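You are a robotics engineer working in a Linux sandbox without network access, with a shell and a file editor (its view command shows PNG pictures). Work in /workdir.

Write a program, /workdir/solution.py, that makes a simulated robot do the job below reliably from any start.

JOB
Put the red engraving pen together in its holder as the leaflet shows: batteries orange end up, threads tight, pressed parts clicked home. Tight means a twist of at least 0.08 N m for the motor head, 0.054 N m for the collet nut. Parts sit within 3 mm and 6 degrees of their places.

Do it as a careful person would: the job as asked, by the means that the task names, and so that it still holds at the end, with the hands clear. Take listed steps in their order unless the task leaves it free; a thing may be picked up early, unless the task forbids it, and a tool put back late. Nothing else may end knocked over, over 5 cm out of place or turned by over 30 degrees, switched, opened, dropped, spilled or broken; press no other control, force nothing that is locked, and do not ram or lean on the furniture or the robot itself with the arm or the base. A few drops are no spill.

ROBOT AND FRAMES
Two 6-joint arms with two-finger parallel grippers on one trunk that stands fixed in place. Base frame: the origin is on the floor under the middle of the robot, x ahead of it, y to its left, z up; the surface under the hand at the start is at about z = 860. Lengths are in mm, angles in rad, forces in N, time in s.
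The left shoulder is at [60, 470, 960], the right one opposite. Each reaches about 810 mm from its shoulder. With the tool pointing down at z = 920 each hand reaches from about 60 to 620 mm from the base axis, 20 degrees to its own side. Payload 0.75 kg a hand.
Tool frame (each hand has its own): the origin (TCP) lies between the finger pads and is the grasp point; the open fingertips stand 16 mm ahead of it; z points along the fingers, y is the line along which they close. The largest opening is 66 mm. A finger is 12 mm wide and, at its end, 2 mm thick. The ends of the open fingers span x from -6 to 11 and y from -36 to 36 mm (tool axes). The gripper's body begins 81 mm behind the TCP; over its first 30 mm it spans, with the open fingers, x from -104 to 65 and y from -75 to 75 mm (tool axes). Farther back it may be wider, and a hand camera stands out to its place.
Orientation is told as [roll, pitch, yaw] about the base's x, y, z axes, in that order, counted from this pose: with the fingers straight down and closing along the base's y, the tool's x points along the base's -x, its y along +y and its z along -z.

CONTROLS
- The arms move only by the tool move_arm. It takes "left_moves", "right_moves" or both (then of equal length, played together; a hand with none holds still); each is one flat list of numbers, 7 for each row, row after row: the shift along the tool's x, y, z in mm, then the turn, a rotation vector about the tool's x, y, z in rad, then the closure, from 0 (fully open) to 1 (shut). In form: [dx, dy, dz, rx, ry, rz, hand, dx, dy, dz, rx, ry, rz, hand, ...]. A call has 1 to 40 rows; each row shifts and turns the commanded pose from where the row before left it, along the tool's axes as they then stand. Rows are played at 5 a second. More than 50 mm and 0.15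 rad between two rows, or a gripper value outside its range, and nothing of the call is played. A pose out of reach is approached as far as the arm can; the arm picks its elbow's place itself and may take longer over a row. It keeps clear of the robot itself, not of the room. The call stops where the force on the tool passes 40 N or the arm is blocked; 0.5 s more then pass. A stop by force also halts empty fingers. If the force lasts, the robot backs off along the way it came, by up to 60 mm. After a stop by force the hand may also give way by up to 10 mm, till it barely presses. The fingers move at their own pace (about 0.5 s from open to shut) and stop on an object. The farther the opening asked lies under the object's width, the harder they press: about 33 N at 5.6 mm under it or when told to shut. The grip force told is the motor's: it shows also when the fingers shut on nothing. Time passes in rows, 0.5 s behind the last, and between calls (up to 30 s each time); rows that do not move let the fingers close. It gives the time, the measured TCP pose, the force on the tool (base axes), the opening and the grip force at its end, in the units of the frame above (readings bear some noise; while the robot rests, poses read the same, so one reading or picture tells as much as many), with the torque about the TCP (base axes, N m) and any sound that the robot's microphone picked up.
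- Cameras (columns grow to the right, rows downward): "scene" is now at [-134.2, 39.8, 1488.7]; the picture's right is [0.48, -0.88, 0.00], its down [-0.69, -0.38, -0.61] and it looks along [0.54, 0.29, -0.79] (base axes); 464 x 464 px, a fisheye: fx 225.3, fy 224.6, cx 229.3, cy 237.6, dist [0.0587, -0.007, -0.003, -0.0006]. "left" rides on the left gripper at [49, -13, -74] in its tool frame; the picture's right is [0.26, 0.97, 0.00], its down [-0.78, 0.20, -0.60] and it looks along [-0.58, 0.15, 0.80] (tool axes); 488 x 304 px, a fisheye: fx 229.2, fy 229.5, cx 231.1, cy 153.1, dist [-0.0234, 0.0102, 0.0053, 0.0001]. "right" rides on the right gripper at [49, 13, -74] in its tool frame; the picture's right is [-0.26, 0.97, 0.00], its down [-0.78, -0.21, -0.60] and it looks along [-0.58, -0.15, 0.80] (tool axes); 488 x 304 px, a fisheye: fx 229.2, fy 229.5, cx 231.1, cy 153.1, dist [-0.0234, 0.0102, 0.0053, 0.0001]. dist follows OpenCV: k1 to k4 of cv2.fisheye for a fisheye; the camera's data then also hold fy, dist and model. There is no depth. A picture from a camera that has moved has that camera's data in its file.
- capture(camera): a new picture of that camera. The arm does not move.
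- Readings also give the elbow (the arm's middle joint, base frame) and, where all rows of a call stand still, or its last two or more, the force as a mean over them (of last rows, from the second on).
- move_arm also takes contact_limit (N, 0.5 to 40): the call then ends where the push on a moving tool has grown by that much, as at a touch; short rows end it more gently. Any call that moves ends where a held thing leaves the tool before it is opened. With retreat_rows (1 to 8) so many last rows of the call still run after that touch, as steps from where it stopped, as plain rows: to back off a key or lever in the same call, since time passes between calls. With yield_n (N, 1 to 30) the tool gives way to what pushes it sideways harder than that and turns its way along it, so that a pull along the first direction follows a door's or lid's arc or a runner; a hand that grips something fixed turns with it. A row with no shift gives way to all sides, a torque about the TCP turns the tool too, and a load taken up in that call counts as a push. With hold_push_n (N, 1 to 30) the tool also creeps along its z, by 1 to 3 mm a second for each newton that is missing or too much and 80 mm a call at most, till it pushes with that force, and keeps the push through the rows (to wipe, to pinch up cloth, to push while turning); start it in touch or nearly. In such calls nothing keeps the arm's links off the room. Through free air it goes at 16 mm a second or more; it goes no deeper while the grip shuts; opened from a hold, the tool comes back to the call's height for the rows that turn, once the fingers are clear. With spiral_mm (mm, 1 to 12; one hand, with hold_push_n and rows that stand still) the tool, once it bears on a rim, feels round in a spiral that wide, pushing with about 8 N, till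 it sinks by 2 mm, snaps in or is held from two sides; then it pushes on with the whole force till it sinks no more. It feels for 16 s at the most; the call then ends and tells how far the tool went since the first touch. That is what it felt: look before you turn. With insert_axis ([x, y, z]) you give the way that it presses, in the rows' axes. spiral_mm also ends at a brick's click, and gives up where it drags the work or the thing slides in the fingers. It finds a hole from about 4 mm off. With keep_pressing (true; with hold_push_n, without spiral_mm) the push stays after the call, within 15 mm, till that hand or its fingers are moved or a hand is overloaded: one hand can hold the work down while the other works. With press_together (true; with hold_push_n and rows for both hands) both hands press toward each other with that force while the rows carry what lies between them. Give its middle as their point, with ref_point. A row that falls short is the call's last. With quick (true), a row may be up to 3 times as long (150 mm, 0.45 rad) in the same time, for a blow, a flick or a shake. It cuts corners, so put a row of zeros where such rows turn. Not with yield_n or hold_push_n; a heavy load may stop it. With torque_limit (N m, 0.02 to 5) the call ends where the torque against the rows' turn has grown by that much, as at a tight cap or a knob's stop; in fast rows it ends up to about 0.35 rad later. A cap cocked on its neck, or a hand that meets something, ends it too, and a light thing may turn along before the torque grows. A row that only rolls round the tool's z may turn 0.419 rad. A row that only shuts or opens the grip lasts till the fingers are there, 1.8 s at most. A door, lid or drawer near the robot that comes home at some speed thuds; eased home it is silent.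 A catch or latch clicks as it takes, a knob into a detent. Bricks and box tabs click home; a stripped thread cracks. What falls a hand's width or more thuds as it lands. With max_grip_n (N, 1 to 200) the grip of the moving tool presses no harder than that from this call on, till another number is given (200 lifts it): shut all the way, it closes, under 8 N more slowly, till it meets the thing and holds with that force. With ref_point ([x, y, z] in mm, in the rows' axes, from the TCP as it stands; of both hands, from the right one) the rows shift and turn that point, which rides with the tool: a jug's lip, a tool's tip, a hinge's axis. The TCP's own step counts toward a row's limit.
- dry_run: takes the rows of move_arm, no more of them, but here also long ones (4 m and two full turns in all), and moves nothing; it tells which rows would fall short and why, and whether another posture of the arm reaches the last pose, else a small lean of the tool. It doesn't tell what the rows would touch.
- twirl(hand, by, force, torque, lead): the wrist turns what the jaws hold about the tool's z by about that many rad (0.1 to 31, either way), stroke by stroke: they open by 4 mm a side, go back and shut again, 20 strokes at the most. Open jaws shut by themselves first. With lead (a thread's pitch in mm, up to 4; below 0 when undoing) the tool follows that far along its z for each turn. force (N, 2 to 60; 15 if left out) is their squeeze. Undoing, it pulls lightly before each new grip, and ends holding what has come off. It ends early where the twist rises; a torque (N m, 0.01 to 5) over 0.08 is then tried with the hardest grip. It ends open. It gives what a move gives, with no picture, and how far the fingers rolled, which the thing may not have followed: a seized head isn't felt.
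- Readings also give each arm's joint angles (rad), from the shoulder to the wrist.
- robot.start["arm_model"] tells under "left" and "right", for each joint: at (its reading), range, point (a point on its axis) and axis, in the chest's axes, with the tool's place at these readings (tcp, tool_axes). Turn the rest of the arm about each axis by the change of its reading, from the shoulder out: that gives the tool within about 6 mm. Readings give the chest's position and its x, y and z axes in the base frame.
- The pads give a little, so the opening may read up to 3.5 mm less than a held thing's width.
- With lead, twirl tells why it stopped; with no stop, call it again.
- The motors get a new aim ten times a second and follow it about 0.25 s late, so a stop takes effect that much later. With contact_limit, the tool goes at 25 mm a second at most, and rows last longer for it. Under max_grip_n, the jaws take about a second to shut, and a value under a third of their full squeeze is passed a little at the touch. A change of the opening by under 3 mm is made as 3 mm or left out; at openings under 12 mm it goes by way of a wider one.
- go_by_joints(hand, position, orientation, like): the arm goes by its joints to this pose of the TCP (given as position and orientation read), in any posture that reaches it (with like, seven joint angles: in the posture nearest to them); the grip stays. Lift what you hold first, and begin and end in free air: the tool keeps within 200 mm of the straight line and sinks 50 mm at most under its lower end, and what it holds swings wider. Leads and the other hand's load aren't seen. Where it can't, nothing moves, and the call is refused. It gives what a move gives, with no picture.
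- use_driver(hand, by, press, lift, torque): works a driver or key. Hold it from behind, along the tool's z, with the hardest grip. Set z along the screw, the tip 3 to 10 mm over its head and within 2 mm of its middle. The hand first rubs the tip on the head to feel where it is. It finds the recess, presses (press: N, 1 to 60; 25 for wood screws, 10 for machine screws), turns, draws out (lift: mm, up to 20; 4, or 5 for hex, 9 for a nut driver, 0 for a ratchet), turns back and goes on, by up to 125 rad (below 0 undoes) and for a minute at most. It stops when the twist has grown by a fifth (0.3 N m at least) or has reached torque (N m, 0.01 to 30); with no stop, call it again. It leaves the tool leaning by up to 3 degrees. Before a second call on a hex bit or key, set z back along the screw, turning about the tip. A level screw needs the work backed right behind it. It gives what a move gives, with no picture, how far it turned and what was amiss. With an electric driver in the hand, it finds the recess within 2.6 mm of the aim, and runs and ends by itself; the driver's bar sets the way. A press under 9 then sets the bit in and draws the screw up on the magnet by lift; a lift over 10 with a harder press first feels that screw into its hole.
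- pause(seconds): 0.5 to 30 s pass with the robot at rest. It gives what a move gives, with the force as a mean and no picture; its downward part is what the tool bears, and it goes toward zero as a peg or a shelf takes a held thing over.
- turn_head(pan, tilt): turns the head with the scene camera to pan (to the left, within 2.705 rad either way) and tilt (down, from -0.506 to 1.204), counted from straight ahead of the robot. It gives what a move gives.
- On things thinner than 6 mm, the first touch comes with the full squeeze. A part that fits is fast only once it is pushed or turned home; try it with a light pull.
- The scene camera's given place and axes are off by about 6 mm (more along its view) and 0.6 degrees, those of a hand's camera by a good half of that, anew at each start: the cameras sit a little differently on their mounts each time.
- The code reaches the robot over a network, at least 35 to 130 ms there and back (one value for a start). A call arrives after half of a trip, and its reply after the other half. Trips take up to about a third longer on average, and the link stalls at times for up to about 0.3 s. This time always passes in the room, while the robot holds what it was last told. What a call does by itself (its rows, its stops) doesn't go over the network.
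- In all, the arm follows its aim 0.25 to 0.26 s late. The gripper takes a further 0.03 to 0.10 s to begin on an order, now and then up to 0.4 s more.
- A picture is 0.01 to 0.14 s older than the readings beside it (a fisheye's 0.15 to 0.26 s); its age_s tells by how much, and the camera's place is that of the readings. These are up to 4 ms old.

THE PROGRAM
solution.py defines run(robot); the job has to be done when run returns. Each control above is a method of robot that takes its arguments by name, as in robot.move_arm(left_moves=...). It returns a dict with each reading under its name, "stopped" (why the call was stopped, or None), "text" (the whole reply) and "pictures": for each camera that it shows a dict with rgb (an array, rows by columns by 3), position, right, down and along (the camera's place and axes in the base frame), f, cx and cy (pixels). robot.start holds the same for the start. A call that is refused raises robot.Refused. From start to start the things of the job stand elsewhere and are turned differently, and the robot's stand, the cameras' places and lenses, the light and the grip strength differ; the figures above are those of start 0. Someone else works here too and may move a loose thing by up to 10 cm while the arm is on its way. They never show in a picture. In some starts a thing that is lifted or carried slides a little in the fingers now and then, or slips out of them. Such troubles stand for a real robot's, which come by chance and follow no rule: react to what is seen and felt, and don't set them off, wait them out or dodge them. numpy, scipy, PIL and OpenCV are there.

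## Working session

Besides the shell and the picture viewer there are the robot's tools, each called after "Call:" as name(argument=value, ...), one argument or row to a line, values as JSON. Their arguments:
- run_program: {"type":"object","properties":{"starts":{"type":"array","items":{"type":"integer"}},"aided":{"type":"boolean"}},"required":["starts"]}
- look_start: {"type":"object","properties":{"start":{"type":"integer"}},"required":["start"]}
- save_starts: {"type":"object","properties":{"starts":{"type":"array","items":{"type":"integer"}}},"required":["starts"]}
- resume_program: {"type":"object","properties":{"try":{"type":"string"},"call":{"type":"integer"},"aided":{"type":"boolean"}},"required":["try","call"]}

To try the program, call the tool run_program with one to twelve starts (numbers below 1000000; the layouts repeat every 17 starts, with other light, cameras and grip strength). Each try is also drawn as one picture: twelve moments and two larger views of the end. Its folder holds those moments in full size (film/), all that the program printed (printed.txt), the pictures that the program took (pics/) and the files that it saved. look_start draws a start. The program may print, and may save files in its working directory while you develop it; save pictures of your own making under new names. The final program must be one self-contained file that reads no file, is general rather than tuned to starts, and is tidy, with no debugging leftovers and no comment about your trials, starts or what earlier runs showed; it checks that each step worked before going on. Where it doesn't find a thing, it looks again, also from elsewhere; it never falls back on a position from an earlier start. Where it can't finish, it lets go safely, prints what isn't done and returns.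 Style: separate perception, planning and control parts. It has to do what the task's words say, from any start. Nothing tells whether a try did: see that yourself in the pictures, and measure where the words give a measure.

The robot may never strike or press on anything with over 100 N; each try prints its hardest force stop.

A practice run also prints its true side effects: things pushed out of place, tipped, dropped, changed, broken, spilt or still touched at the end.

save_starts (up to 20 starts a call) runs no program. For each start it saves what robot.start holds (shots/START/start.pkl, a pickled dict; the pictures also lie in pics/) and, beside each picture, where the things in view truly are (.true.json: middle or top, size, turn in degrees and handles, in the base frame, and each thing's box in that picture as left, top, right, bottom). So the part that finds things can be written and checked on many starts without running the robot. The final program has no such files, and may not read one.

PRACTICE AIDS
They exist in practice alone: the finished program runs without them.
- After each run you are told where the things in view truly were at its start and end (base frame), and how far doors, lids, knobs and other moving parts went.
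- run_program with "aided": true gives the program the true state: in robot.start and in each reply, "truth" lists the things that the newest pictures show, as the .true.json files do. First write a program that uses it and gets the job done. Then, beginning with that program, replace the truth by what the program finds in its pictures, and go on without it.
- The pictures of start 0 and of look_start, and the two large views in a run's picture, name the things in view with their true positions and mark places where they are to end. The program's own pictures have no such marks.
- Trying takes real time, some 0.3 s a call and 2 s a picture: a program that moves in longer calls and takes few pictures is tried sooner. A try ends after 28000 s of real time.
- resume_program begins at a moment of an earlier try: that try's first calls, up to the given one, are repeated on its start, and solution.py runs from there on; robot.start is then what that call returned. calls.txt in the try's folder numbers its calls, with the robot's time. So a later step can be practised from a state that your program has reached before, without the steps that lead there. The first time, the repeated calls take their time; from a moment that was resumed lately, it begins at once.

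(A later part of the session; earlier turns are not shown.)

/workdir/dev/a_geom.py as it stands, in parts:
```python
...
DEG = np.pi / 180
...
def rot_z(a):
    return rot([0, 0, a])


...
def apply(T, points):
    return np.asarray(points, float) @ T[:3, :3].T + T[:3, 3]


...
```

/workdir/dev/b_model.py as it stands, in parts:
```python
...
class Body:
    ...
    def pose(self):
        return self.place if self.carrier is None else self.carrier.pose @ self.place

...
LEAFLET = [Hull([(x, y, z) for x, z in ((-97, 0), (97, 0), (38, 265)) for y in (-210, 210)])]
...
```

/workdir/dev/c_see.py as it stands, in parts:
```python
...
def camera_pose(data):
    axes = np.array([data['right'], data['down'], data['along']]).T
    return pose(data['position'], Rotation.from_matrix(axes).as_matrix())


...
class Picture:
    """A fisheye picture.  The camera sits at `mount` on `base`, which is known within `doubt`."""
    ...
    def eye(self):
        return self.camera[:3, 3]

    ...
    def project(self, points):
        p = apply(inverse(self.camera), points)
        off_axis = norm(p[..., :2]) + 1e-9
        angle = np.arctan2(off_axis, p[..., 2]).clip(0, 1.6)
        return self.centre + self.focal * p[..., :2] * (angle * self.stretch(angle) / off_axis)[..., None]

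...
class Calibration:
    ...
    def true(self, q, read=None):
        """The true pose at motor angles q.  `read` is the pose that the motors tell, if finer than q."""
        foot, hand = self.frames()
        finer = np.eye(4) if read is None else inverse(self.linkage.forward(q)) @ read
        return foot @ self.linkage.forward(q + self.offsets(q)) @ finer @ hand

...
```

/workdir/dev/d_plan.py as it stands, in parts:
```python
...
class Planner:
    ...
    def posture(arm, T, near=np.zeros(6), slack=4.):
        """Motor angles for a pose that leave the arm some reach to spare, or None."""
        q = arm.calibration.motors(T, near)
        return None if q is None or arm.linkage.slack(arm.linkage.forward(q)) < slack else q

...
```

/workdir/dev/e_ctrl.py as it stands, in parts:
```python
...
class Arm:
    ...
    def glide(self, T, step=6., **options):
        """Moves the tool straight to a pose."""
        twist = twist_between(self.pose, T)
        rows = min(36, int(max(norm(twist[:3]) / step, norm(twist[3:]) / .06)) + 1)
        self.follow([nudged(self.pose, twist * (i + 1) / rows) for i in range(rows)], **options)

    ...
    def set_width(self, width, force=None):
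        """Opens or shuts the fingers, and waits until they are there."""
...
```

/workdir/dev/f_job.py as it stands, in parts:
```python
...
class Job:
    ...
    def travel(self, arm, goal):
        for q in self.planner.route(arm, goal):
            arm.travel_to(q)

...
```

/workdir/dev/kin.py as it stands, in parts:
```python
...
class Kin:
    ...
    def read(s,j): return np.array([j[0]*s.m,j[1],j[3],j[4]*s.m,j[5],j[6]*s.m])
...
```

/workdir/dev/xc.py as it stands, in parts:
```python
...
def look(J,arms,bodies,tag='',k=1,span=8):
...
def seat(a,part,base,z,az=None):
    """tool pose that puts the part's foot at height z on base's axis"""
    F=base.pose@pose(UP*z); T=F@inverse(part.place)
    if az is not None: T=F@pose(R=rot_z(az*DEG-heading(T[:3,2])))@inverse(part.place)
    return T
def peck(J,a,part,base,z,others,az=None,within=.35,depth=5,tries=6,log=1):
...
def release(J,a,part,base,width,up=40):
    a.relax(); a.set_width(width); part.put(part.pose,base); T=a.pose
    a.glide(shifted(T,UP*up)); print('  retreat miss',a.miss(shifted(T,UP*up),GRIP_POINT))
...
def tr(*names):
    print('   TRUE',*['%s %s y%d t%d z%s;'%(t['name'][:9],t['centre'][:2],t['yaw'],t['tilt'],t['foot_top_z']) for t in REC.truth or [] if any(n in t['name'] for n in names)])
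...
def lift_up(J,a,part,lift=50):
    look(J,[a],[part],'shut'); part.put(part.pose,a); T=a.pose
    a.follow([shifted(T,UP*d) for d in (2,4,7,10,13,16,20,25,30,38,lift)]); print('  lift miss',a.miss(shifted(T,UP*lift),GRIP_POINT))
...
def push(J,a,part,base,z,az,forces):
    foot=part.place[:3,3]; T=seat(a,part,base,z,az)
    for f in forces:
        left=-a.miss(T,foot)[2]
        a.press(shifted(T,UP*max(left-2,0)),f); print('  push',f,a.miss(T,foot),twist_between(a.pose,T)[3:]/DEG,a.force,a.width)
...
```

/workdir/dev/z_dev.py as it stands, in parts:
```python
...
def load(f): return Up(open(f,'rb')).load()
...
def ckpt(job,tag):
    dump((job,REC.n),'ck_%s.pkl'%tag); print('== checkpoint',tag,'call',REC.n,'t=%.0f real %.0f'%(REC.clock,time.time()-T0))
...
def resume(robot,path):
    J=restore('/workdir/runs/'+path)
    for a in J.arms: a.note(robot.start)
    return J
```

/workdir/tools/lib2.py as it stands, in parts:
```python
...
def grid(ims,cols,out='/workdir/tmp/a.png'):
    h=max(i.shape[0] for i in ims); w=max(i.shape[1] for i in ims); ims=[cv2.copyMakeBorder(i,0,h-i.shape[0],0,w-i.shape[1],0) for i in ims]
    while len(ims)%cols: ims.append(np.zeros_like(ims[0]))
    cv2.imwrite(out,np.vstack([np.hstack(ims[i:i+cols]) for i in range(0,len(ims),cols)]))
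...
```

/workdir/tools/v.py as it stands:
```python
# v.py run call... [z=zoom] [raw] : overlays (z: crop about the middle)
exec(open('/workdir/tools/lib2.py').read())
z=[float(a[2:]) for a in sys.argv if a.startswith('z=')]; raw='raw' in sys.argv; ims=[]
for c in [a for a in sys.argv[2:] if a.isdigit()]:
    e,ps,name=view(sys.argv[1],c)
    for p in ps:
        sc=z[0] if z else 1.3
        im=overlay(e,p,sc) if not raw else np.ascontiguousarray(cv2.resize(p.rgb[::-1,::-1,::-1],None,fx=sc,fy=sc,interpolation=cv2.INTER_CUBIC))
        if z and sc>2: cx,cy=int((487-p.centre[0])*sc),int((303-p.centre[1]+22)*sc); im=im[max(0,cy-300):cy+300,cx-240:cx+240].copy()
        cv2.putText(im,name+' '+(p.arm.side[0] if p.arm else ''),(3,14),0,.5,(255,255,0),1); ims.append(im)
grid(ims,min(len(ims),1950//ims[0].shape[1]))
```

View /workdir/tmp/a.png

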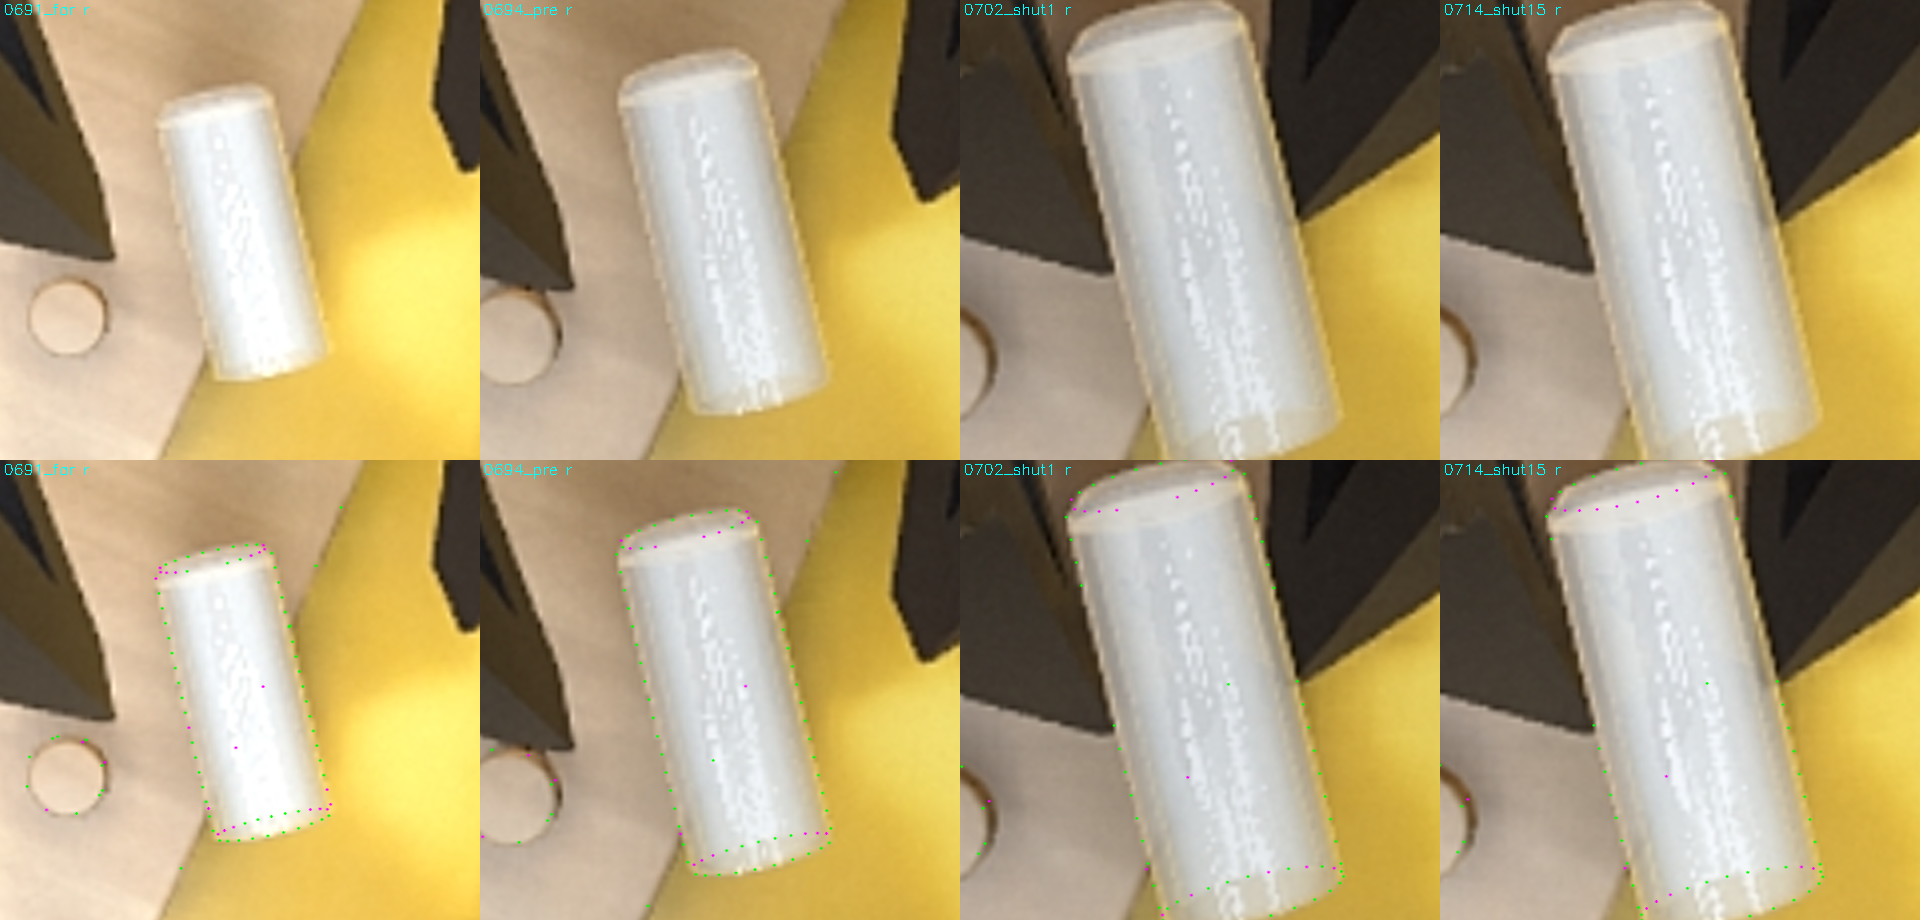

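```bash
cd /workdir && cat > dev/x27.py <<'EOF'
def main(robot):
    J=resume(robot,'038_start13/ck_at.pkl'); L,R=J.arms; P=J.planner; a=R; az=45
    b=J.parts['barrel']; H=J.holder; m=J.parts['motor head']; u=J.parts['burr']; n=J.parts['collet nut']; c=J.parts['cap']
    a.set_width(0,200); print(a.width); lift_up(J,a,c,60)
    J.travel(a,P.posture(a,seat(a,c,m,94+25,az)))
    look(J,[L,R],[b,c],'hover'); tr('cap'); ckpt(J,'held')
    if not peck(J,a,c,m,72,[b],az,within=.6,depth=8,tries=2): ckpt(J,'rim'); return
    look(J,[L,R],[b,c],'in'); tr('cap')
    a.glide(seat(a,c,m,58,az),3); look(J,[L,R],[b,c],'in'); tr('cap'); ckpt(J,'on')
    push(J,a,c,m,50,az,(0,2,4,8,12,16,20,24))
    look(J,[L,R],[b,c],'pushed'); tr('cap')
    release(J,a,c,m,42,50)
    look(J,[L,R],[H,b,c],'free'); tr('cap','holder','ring'); ckpt(J,'cap')
EOF
./mk x27
```

```text
(no output)
```

Call:
resume_program(
  try="038_start13",
  call=699,
  aided=true,
)

```text
start 13: the program ran to its end; ended at 1041 s after 44 calls; force stops 0; side effects: none; picture: runs/039_start13/film.png
truly, at the start (base frame, mm): battery barrel middle [383.0, 34.0, 917.0], turned -90.0 degrees; battery middle [383.0, 89.0, 891.0], turned -90.0 degrees; battery middle [328.0, 89.0, 891.0], turned -90.0 degrees; rubber grip sleeve middle [456.0, -201.0, 872.0], turned 97.0 degrees; motor head middle [380.0, -152.0, 902.0], turned -90.0 degrees; nose ring middle [275.0, -5.0, 873.0], turned -90.0 degrees; yellow-banded burr middle [295.0, -152.0, 893.0], turned -90.0 degrees; collet nut middle [271.0, 52.0, 877.0], turned -90.0 degrees; clear guard cap middle [321.0, -233.0, 878.0], turned -53.0 degrees; pen parts board middle [335.0, -60.0, 872.0], turned -90.0 degrees; assembly holder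 middle [355.0, -60.0, 890.0], turned -90.0 degrees; engraving pen leaflet middle [322.0, -509.0, 993.0], turned -90.0 degrees; polishing cloth middle [335.0, 246.0, 861.0], its own corners [[236.0, 353.0, 861.0], [225.0, 159.0, 861.0], [422.0, 146.0, 862.0], [433.0, 340.0, 862.0]], 100% lying open; heart stencil middle [530.0, -235.0, 860.0], turned -94.0 degrees; star stencil middle [535.0, -370.0, 860.0], turned -87.0 degrees; leaf stencil middle [530.0, 35.0, 860.0], turned -92.0 degrees
truly, at the end (base frame, mm): battery barrel middle [356.0, -60.0, 929.0], turned -92.0 degrees; rubber grip sleeve middle [356.0, -60.0, 997.0], turned 52.0 degrees; motor head middle [356.0, -60.0, 1000.0], turned -86.0 degrees; nose ring middle [356.0, -60.0, 1016.0], turned -96.0 degrees; yellow-banded burr middle [356.0, -60.0, 1042.0], turned -101.0 degrees; collet nut middle [356.0, -60.0, 1029.0], turned -93.0 degrees; clear guard cap middle [356.0, -60.0, 1043.0], turned -43.0 degrees; assembly holder middle [356.0, -60.0, 890.0], turned -91.0 degrees; pen parts board middle [336.0, -60.0, 872.0], turned -90.0 degrees; diamond stencil middle [535.0, -100.0, 860.0], turned -88.0 degrees; polishing cloth middle [335.0, 246.0, 861.0], its own corners [[236.0, 353.0, 861.0], [225.0, 159.0, 861.0], [422.0, 146.0, 862.0], [433.0, 340.0, 862.0]], 100% lying open; leaf stencil middle [530.0, 35.0, 860.0], turned -92.0 degrees; heart stencil middle [530.0, -235.0, 860.0], turned -94.0 degrees; top left drawer unit drawer middle [453.0, 35.0, 744.0], slid to 0.0 (shut 0.0, open 475.0); air plant middle [691.0, -101.0, 1011.0], turned -90.0 degrees; silver polish tin lid middle [505.0, 250.0, 879.0], turned -90.0 degrees
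truly, parts that move: top left drawer unit drawer slides from 0 (shut) to 475 (open) mm: 0 at the start, 0 to 0 on the way, 0 at the end
```

```bash
cd /workdir && ./pr 39 200
```

```text
18.5
 look 702 shut cpu 0.2 r [ 0.05 0.06 -0.01 -0.06 -0.05 0.09] 0.45
 cap [ 302.15 -247.34 877.7 ] axis [45.69 34.56] yaw 37.6 moved [ 0.18 0.1 -0.15 0.58 -0.77 0.28] 0.44/42
 lift miss [0.57 0.84 0.29]
 look 707 hover cpu 0.3 l [-0.23 0.06 -0.75 0.24 0.05 0.13] 0.50 r [-0.12 -0.2 0.18 -0.14 0.12 -0.03] 0.27
 barrel [355.07 -60.04 881.06] axis [0.71 0.23] yaw -3.7 moved [-0.18 0.05 0. 0.63 0.42 -0.31] 0.71/27 0.00/0
 cap [ 359.56 -55.14 1084.25] axis [-0.15 1.03] yaw 45.3 moved [ 1.14 0.65 -0.83 0.16 -0.72 -0. ] 0.54/37 0.25/42
 TRUE clear gua [358.0, -56.0] y-43 t1 z[1084.0, 1131.0];
== checkpoint held call 707 t=1002 real 12
 glide miss [ 1.66 -0.03 -4.53]
 look 711 hover cpu 0.4 l [-0.05 -0.05 0.08 0.02 -0. -0.01] 0.49 r [-0.78 -0.34 0.08 0.36 0.21 0.06] 0.45
 barrel [355.07 -60.06 881.06] axis [0.66 0.1 ] yaw -4.0 moved [-0. -0.02 -0. 0.13 -0.05 -0.28] 0.72/27 0.00/0
 cap [ 354.85 -58.91 1052.09] axis [ 0.68 -0.29] yaw 45.1 moved [-0.61 -0.02 0.37 0.22 0.26 0.06] 0.45/39 0.26/42
 align 711 [ 2.06 -0.88 -10.04] [-0.39 -0.02 -0.26]
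 align 712 [ 2.74 1.05 -0.12] [ 0.16 -0.08 -0.53]
 align 713 [-2.37 -0.26 -3.12] [-0.52 0.48 0.57]
 align 714 [ 0.35 -0.74 -0.99] [-0.11 -0.13 0. ]
 sink 714 [ 0.22 -0.76 -11.99] [-1. -0.7 1.8]
 sink 715 [ 0.04 -0.26 -8.87] [-0.2 0.3 2.6]
 sink 716 [ 0.29 -0.19 -5.63] [-0.6 0.3 2.7]
 sink 717 [-0.14 -1.14 -3.28] [-0.5 0.6 3.3]
 sink 718 [ 0.11 -0.56 -1.57] [-0.8 0.6 3.6]
 sink 719 [ 0.09 -0.27 0.09] [-0.7 0.4 2.9]
 peck 0 left -0.08919257813022341
 look 722 in cpu 0.5 l [-0.19 -0.3 -0.04 0.04 -0.03 0.05] 0.47 r [ 0.72 0.74 -0.96 0.31 -0.19 0. ] 0.45
 barrel [355.15 -60.02 881.09] axis [ 0.39 -0.06] yaw -4.2 moved [ 0.09 0.04 0.03 0.16 -0.26 -0.22] 0.72/27 0.00/0
 cap [ 357.15 -58.72 1031.35] axis [-0.98 -1.05] yaw 44.9 moved [ 0.57 0.63 -0.1 1.1 -1.59 -0.04] 0.34/37 0.29/38
 TRUE clear gua [356.0, -60.0] y-44 t1 z[1031.0, 1077.0];
 look 726 in cpu 0.5 l [-0.11 -0.04 -0.1 -0.02 -0.03 0.03] 0.49 r [ 0.43 -0.26 -0.27 0.28 0.09 0.02] 0.44
 barrel [355.32 -59.9 881.12] axis [-0.12 -0.53] yaw -4.4 moved [ 0.16 0.12 0.03 0.47 -0.5 -0.18] 0.73/27 0.00/0
 cap [ 354.51 -61.27 1026.77] axis [2.27 0.5 ] yaw 44.7 moved [-0.74 -0.92 -0.44 -0.94 2.07 0.05] 0.44/36 0.25/40
 TRUE clear gua [355.0, -61.0] y-44 t2 z[1027.0, 1074.0];
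== checkpoint on call 726 t=1022 real 36
 push 0 [-1.75 0.82 -7.16] [-0.08 0.03 0.11] [1.8 3. 1. ] 18.5
 push 2 [ 0.16 0.3 -5.82] [-0.26 0.08 0.14] [-0.3 1.3 1.4] 18.5
 push 4 [-0.06 0.68 -3.34] [-0.12 0.07 0.23] [1. 0.7 4.2] 18.5
 push 8 [-0.16 0.09 -2.99] [-0.15 0.29 0.08] [-0.6 1.6 7.9] 18.5
 [731 move_arm] heard: snap
 push 12 [-0.84 0.19 -2. ] [-0.25 0.38 -0.08] [ 0.4 1.4 12.8] 18.5
 push 16 [-0.64 0.91 -1.91] [-0.13 0.23 0.14] [ 1.8 -0.2 15.3] 18.5
 push 20 [-0.7 0.54 -1.79] [-0.2 0.27 -0.01] [-0.5 0.7 19.9] 18.5
 push 24 [-0.08 1.23 -0.7 ] [-0.08 0.13 0.09] [-0.3 0.8 19. ] 18.5
 look 737 pushed cpu 0.5 l [0.15 0.07 0.19 0.03 0.02 0.03] 0.52 r [-0.61 0.26 0.54 0.33 -0.34 -0.02] 0.47
 barrel [355.27 -59.99 881.08] axis [-0.2 -0.59] yaw -4.5 moved [-0.05 -0.09 -0.04 0.05 -0.08 -0.08] 0.74/27 0.00/0
 cap [ 355.11 -61.69 1019.99] axis [-0.39 -0.44] yaw 44.5 moved [-0.37 0.25 1.85 -0.1 -0.19 -0.01] 0.47/36 0.26/38
 TRUE clear gua [354.0, -62.0] y-44 t1 z[1020.0, 1066.0];
 retreat miss [ 0.95 -0.44 1.29]
 look 743 free cpu 0.6 l [-0. -0.02 -0.07 0.03 -0. 0.01] 0.45 r [-0.6 -1.12 2. -0.26 -0.02 -0.01] 0.45
 holder [355.13 -59.73 868.96] axis [-0.02 0.02] yaw -0.3 moved [ 0.06 0.36 -0. -0. 0. 0.02] 0.59/34 0.00/0
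 barrel [355.16 -59.71 881.06] axis [ 0.59 -0.05] yaw -4.5 moved [-0.12 0.28 -0.02 -0.53 0.79 -0.01] 0.73/27 0.00/0
 cap [ 356.63 -60.14 1020.2 ] axis [0.62 0.52] yaw 44.5 moved [ 1.92 1.91 -0.23 -0.91 1.14 -0.01] 0.35/48 0.34/31
 TRUE nose ring [356.0, -60.0] y-96 t0 z[1011.0, 1020.0]; clear gua [356.0, -60.0] y-43 t0 z[1020.0, 1066.0]; assembly [356.0, -60.0] y-91 t0 z[869.0, 911.0];
== checkpoint cap call 743 t=1041 real 63
calls 743 real 63
 
```

```bash
cd /workdir
python tools/v.py 39 711 743 z=1.9
```

```text
(no output)
```

View /workdir/tmp/a.png

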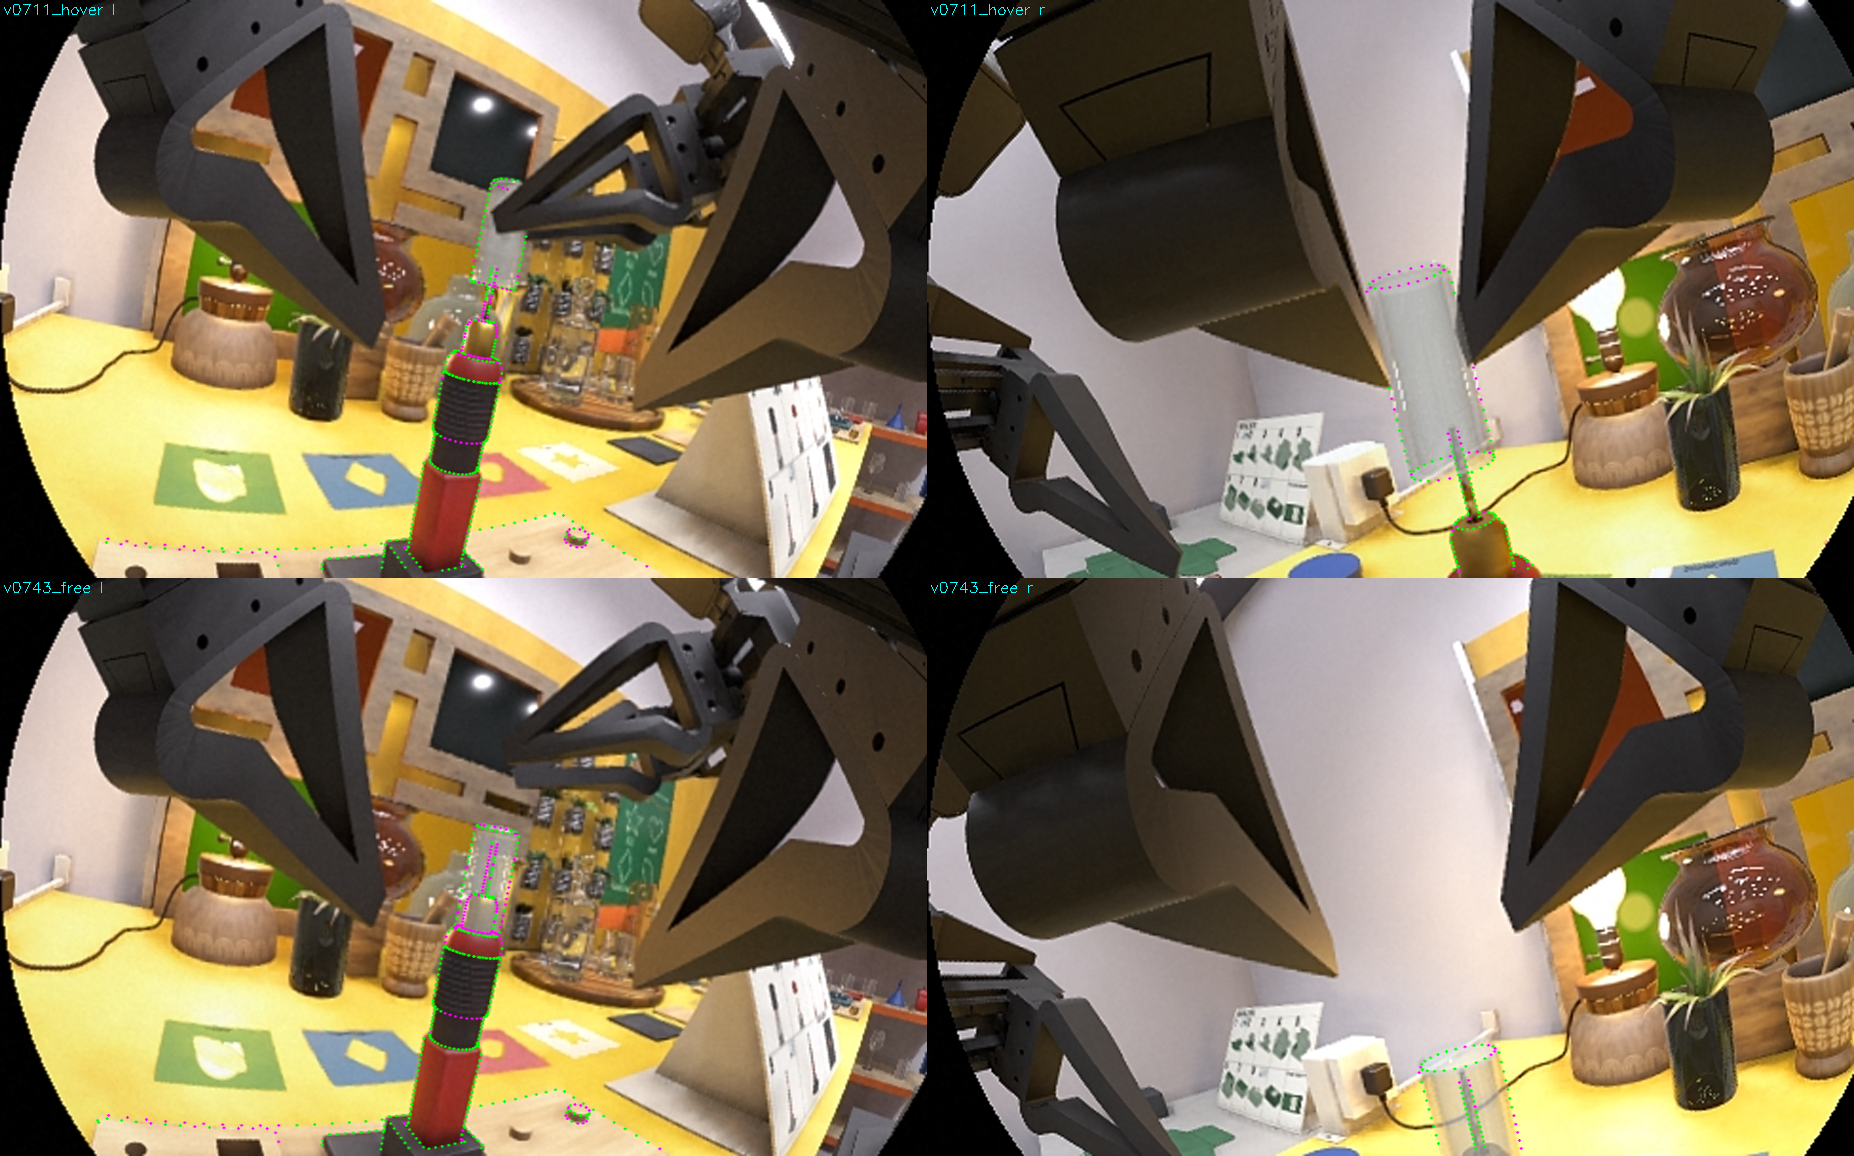

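View /workdir/runs/039_start13/film.png

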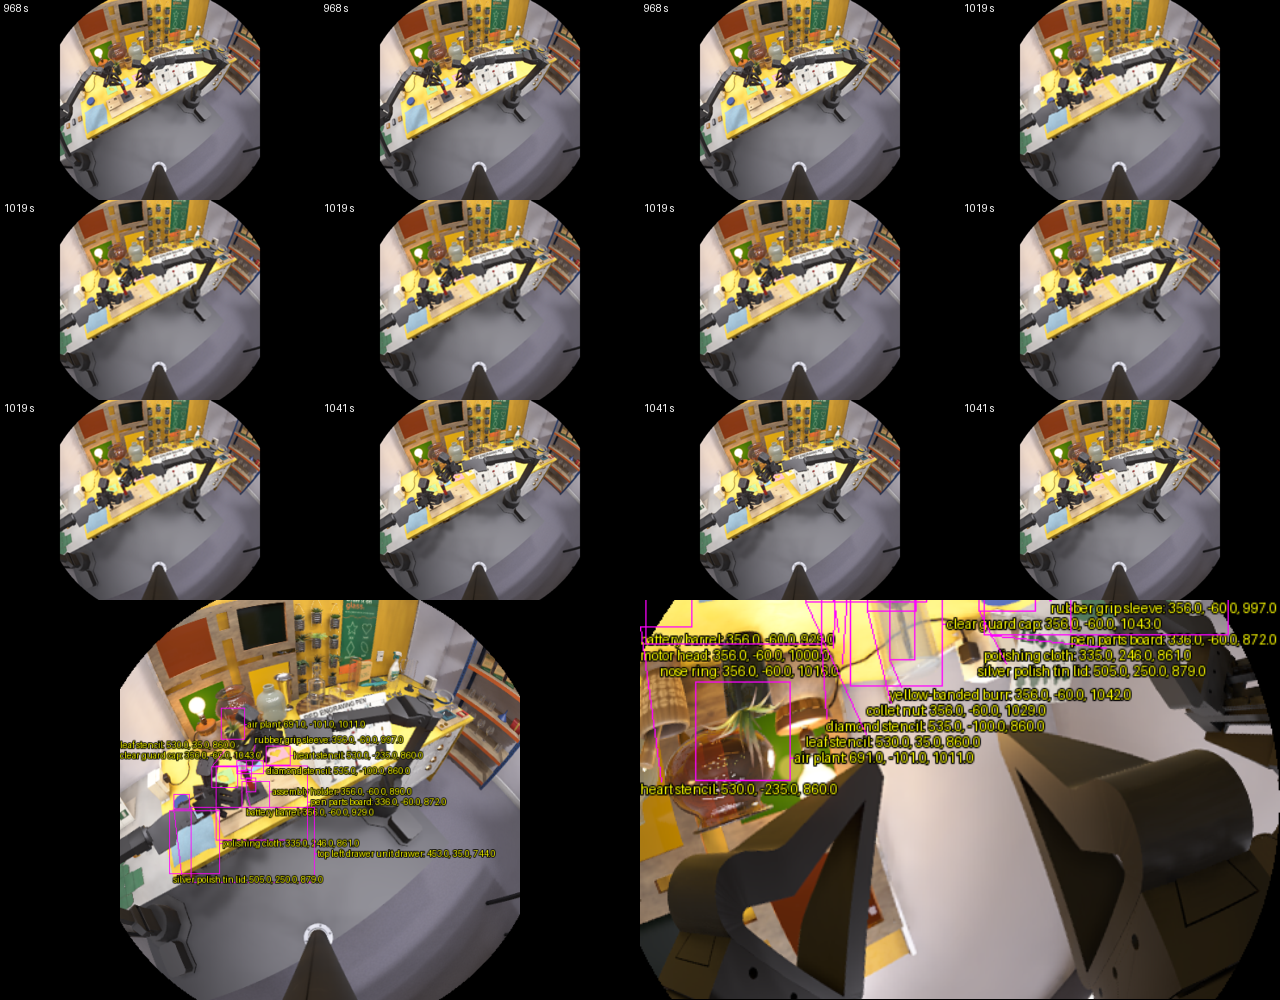

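```bash
cd /workdir && ls tmp pics old runs/002_start0/pics runs/003_start0/pics runs/004_start13/pics | head -120; cat tools/rect.py | head -30
```

```text
old:
e1.py
e2.py
e3.py
e4.py
e5.py

pics:

runs/002_start0/pics:
000_left.json
000_left.png
000_right.json
000_right.png
000_scene.json
000_scene.png
003_right.json
003_right.png
005_right.json
005_right.png
008_right.json
008_right.png
010_right.json
010_right.png
012_right.json
012_right.png
014_right.json
014_right.png
017_right.json
017_right.png
019_right.json
019_right.png
021_right.json
021_right.png
024_right.json
024_right.png

runs/003_start0/pics:
000_left.json
000_left.png
000_right.json
000_right.png
000_scene.json
000_scene.png
004_left.json
004_left.png
008_left.json
008_left.png
011_left.json
011_left.png
015_left.json
015_left.png
019_left.json
019_left.png
024_left.json
024_left.png
028_left.json
028_left.png
033_left.json
033_left.png
038_left.json
038_left.png
044_left.json
044_left.png
046_left.json
046_left.png
048_left.json
048_left.png
050_left.json
050_left.png
052_left.json
052_left.png
055_left.json
055_left.png
057_left.json
057_left.png

runs/004_start13/pics:
000_left.json
000_left.png
000_right.json
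000_right.png
000_scene.json
000_scene.png
009_right.json
009_right.png
012_right.json
012_right.png
015_right.json
015_right.png
019_right.json
019_right.png
022_right.json
022_right.png
025_right.json
025_right.png
029_right.json
029_right.png
032_right.json
032_right.png
035_right.json
035_right.png
038_right.json
038_right.png
042_right.json
042_right.png
045_right.json
045_right.png
048_right.json
048_right.png
052_right.json
052_right.png
055_right.json
055_right.png
058_right.json
058_right.png
062_right.json
062_right.png
065_right.json
065_right.png
import cv2,numpy as np,json,glob,sys
def proj(P,c):
    d=P-np.array(c['position']); x=d@np.array(c['right']); y=d@np.array(c['down']); z=d@np.array(c['along'])
    r=np.hypot(x,y); th=np.arctan2(r,z); k=c['dist']; td=th*(1+k[0]*th**2+k[1]*th**4+k[2]*th**6+k[3]*th**8)
    return c['cx']+c['f']*td*x/r, c['cy']+c['fy']*td*y/r
n=np.array([-0.81,0,0.59]); up=np.array([0.59,0,0.81]); c0=np.array([320,-372,993.])
U,V=np.meshgrid(np.arange(-230,230,0.3),np.arange(190,-190,-0.3))
P=c0+U[...,None]*np.array([0,-1,0.])+V[...,None]*up
for i,f in enumerate(sorted(glob.glob('runs/002_start0/pics/*right.png'))):
    im=cv2.imread(f); c=json.load(open(f[:-4]+'.json'))
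    u,v=proj(P,c)
    cv2.imwrite(f'tmp/leaf{i}.png',cv2.remap(im,u.astype('f4'),v.astype('f4'),cv2.INTER_CUBIC))
    print(i,f)
```

```bash
cd /workdir && ls tmp | head -50; python - <<'EOF'
import cv2,numpy as np
ims=[cv2.resize(cv2.imread(f'/workdir/tmp/leaf{i}.png'),None,fx=.3,fy=.3,interpolation=cv2.INTER_AREA) for i in range(1,11)]
cv2.imwrite('/workdir/tmp/a.png',np.vstack([np.hstack(ims[i:i+4]+[np.zeros_like(ims[0])]*(4-len(ims[i:i+4]))) for i in (0,4,8)]))
EOF
```

```text
a.png
b.png
ba.pkl
fing.pkl
fing2.pkl
hm.py
leaf0.png
leaf1.png
leaf10.png
leaf2.png
leaf3.png
leaf4.png
leaf5.png
leaf6.png
leaf7.png
leaf8.png
leaf9.png
p.py
s0_left.png
s0_right.png
s0_scene.png
scenes.png
t1.py
t2.py
```

View /workdir/tmp/a.png

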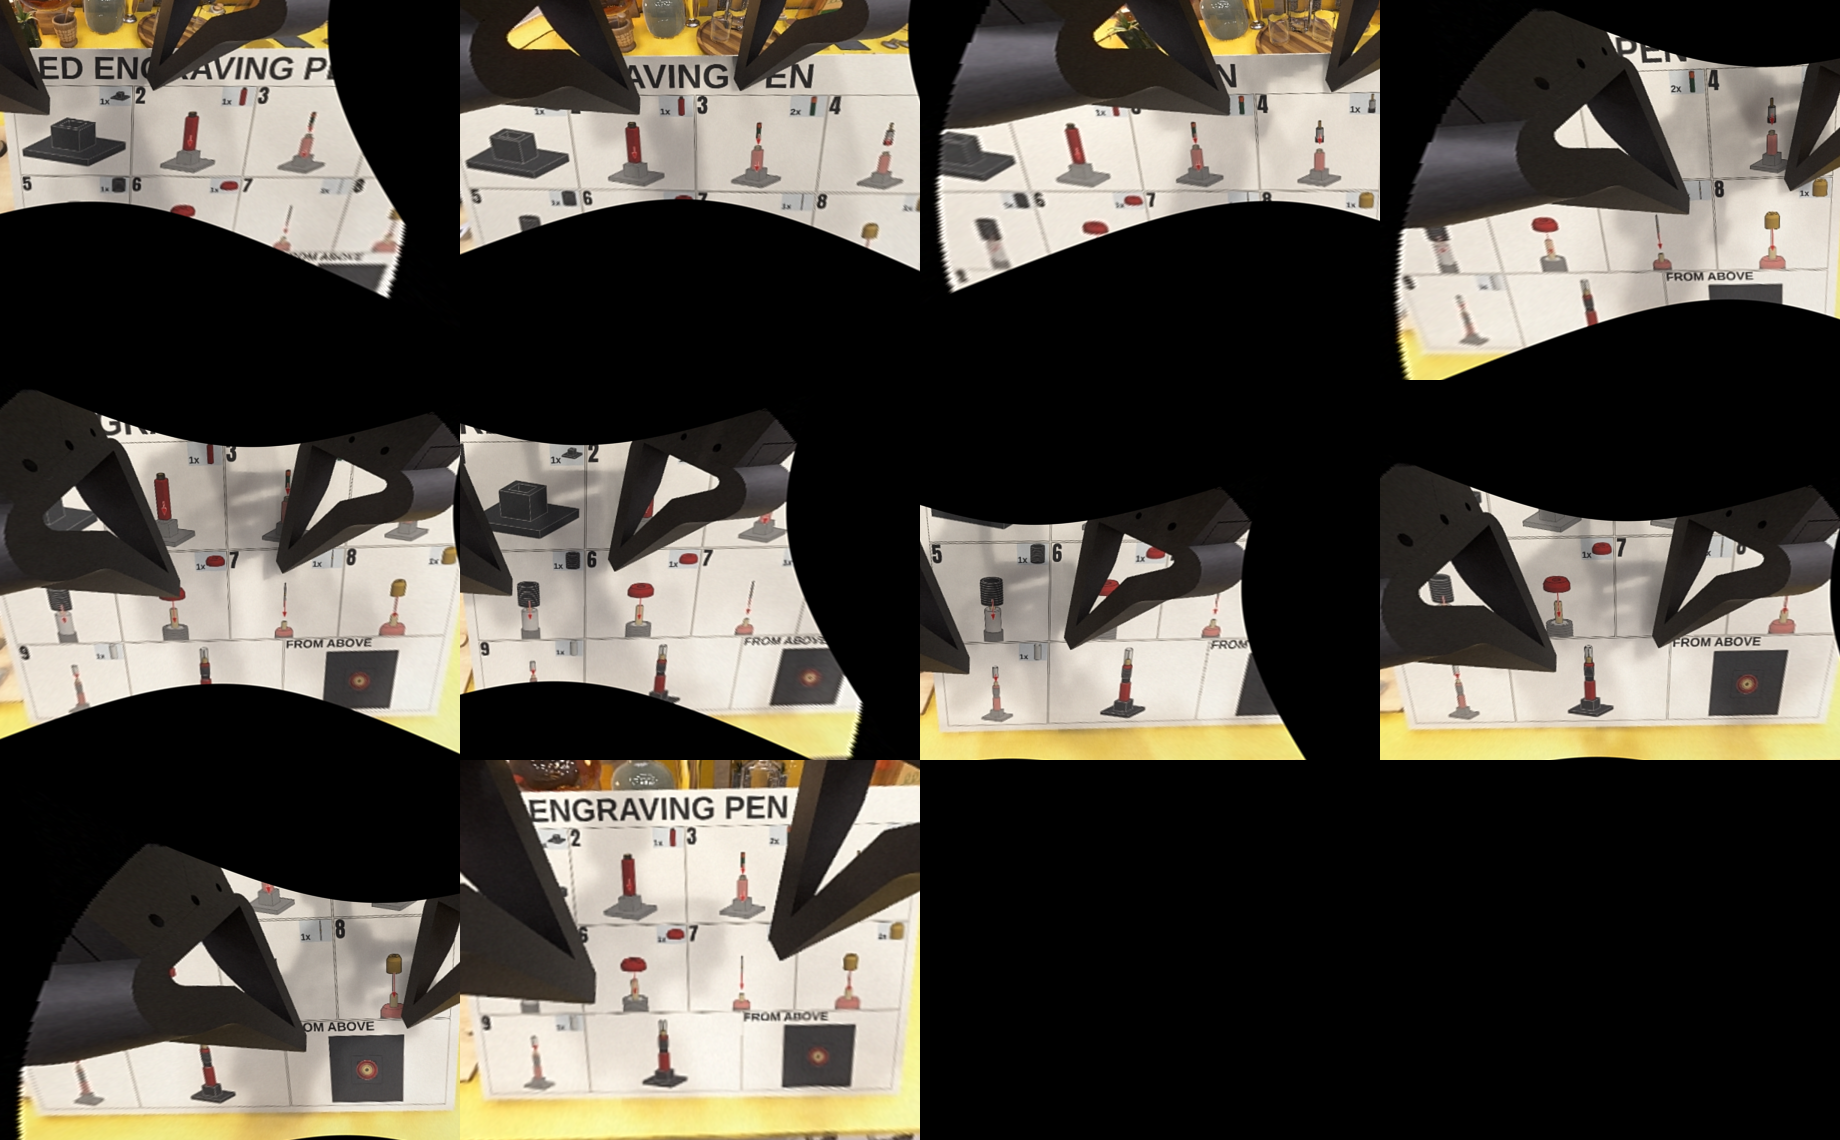

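```bash
cd /workdir && cat > tmp/t3.py <<'EOF'
exec(open('/workdir/tools/lib2.py').read())
ims=[]
for s in (0,3,5,9,11,15):
    st=pickle.load(open(f'/workdir/shots/{s}/start.pkl','rb')); d=st['pictures']['scene']
    tr={t['name']:t for f in glob.glob(f'/workdir/shots/{s}/pics/*.true.json') for t in json.load(open(f))['things']}
    p=Picture(d,camera_pose(d),np.eye(4),None); sc=3
    im=cv2.resize(p.rgb[:,:,::-1],None,fx=sc,fy=sc,interpolation=cv2.INTER_CUBIC)
    t=tr.get('engraving pen leaflet'); print(s,st['head pan, tilt'],t)
    if t is None: continue
    T=pose((*t['centre'][:2],860),rot_z((t['yaw']+90)*DEG)); C=apply(T,LEAFLET[0].corners)
    for i,j in ((0,1),(2,3),(4,5),(0,2),(1,3),(0,4),(1,5),(2,4),(3,5)):
        P=p.project(np.linspace(C[i],C[j],30))
        for u in P: cv2.circle(im,tuple(np.round((u+.5)*sc-.5).astype(int).tolist()),1,(0,0,255),-1)
    u=p.project(T[:3,3]+[0,100,100])*sc; ims.append(cv2.copyMakeBorder(im,320,320,320,320,0)[int(u[1])+80:int(u[1])+560,int(u[0]):int(u[0])+640])
grid(ims,3)
EOF
python tmp/t3.py
```

```text
0 [0.499, 0.913] {'name': 'engraving pen leaflet', 'centre': [320.0, -372.0, 993.0], 'size': [420.0, 193.0, 265.0], 'yaw': -91.0, 'tilt': 0, 'foot_top_z': [860.0, 1125.0], 'box': [-26, -50, 77, 106]}
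3 [0.204, 1.112] {'name': 'engraving pen leaflet', 'centre': [449.0, -411.0, 993.0], 'size': [420.0, 193.0, 265.0], 'yaw': -90.0, 'tilt': 0, 'foot_top_z': [860.0, 1125.0], 'box': [-27, 4, 38, 117]}
5 [-0.105, 0.709] {'name': 'engraving pen leaflet', 'centre': [443.0, -559.0, 993.0], 'size': [420.0, 193.0, 265.0], 'yaw': -91.0, 'tilt': 0, 'foot_top_z': [860.0, 1125.0], 'box': [-28, 29, 32, 140]}
9 [0.175, 0.522] {'name': 'engraving pen leaflet', 'centre': [382.0, -516.0, 993.0], 'size': [420.0, 193.0, 265.0], 'yaw': -85.0, 'tilt': 0, 'foot_top_z': [860.0, 1125.0], 'box': [-28, -7, 58, 130]}
11 [-0.152, 0.932] {'name': 'engraving pen leaflet', 'centre': [430.0, -366.0, 993.0], 'size': [420.0, 193.0, 265.0], 'yaw': -94.0, 'tilt': 0, 'foot_top_z': [860.0, 1125.0], 'box': [-28, 26, 55, 176]}
15 [0.3, 1.079] {'name': 'engraving pen leaflet', 'centre': [425.0, -461.0, 993.0], 'size': [420.0, 193.0, 265.0], 'yaw': -86.0, 'tilt': 0, 'foot_top_z': [860.0, 1125.0]}
```

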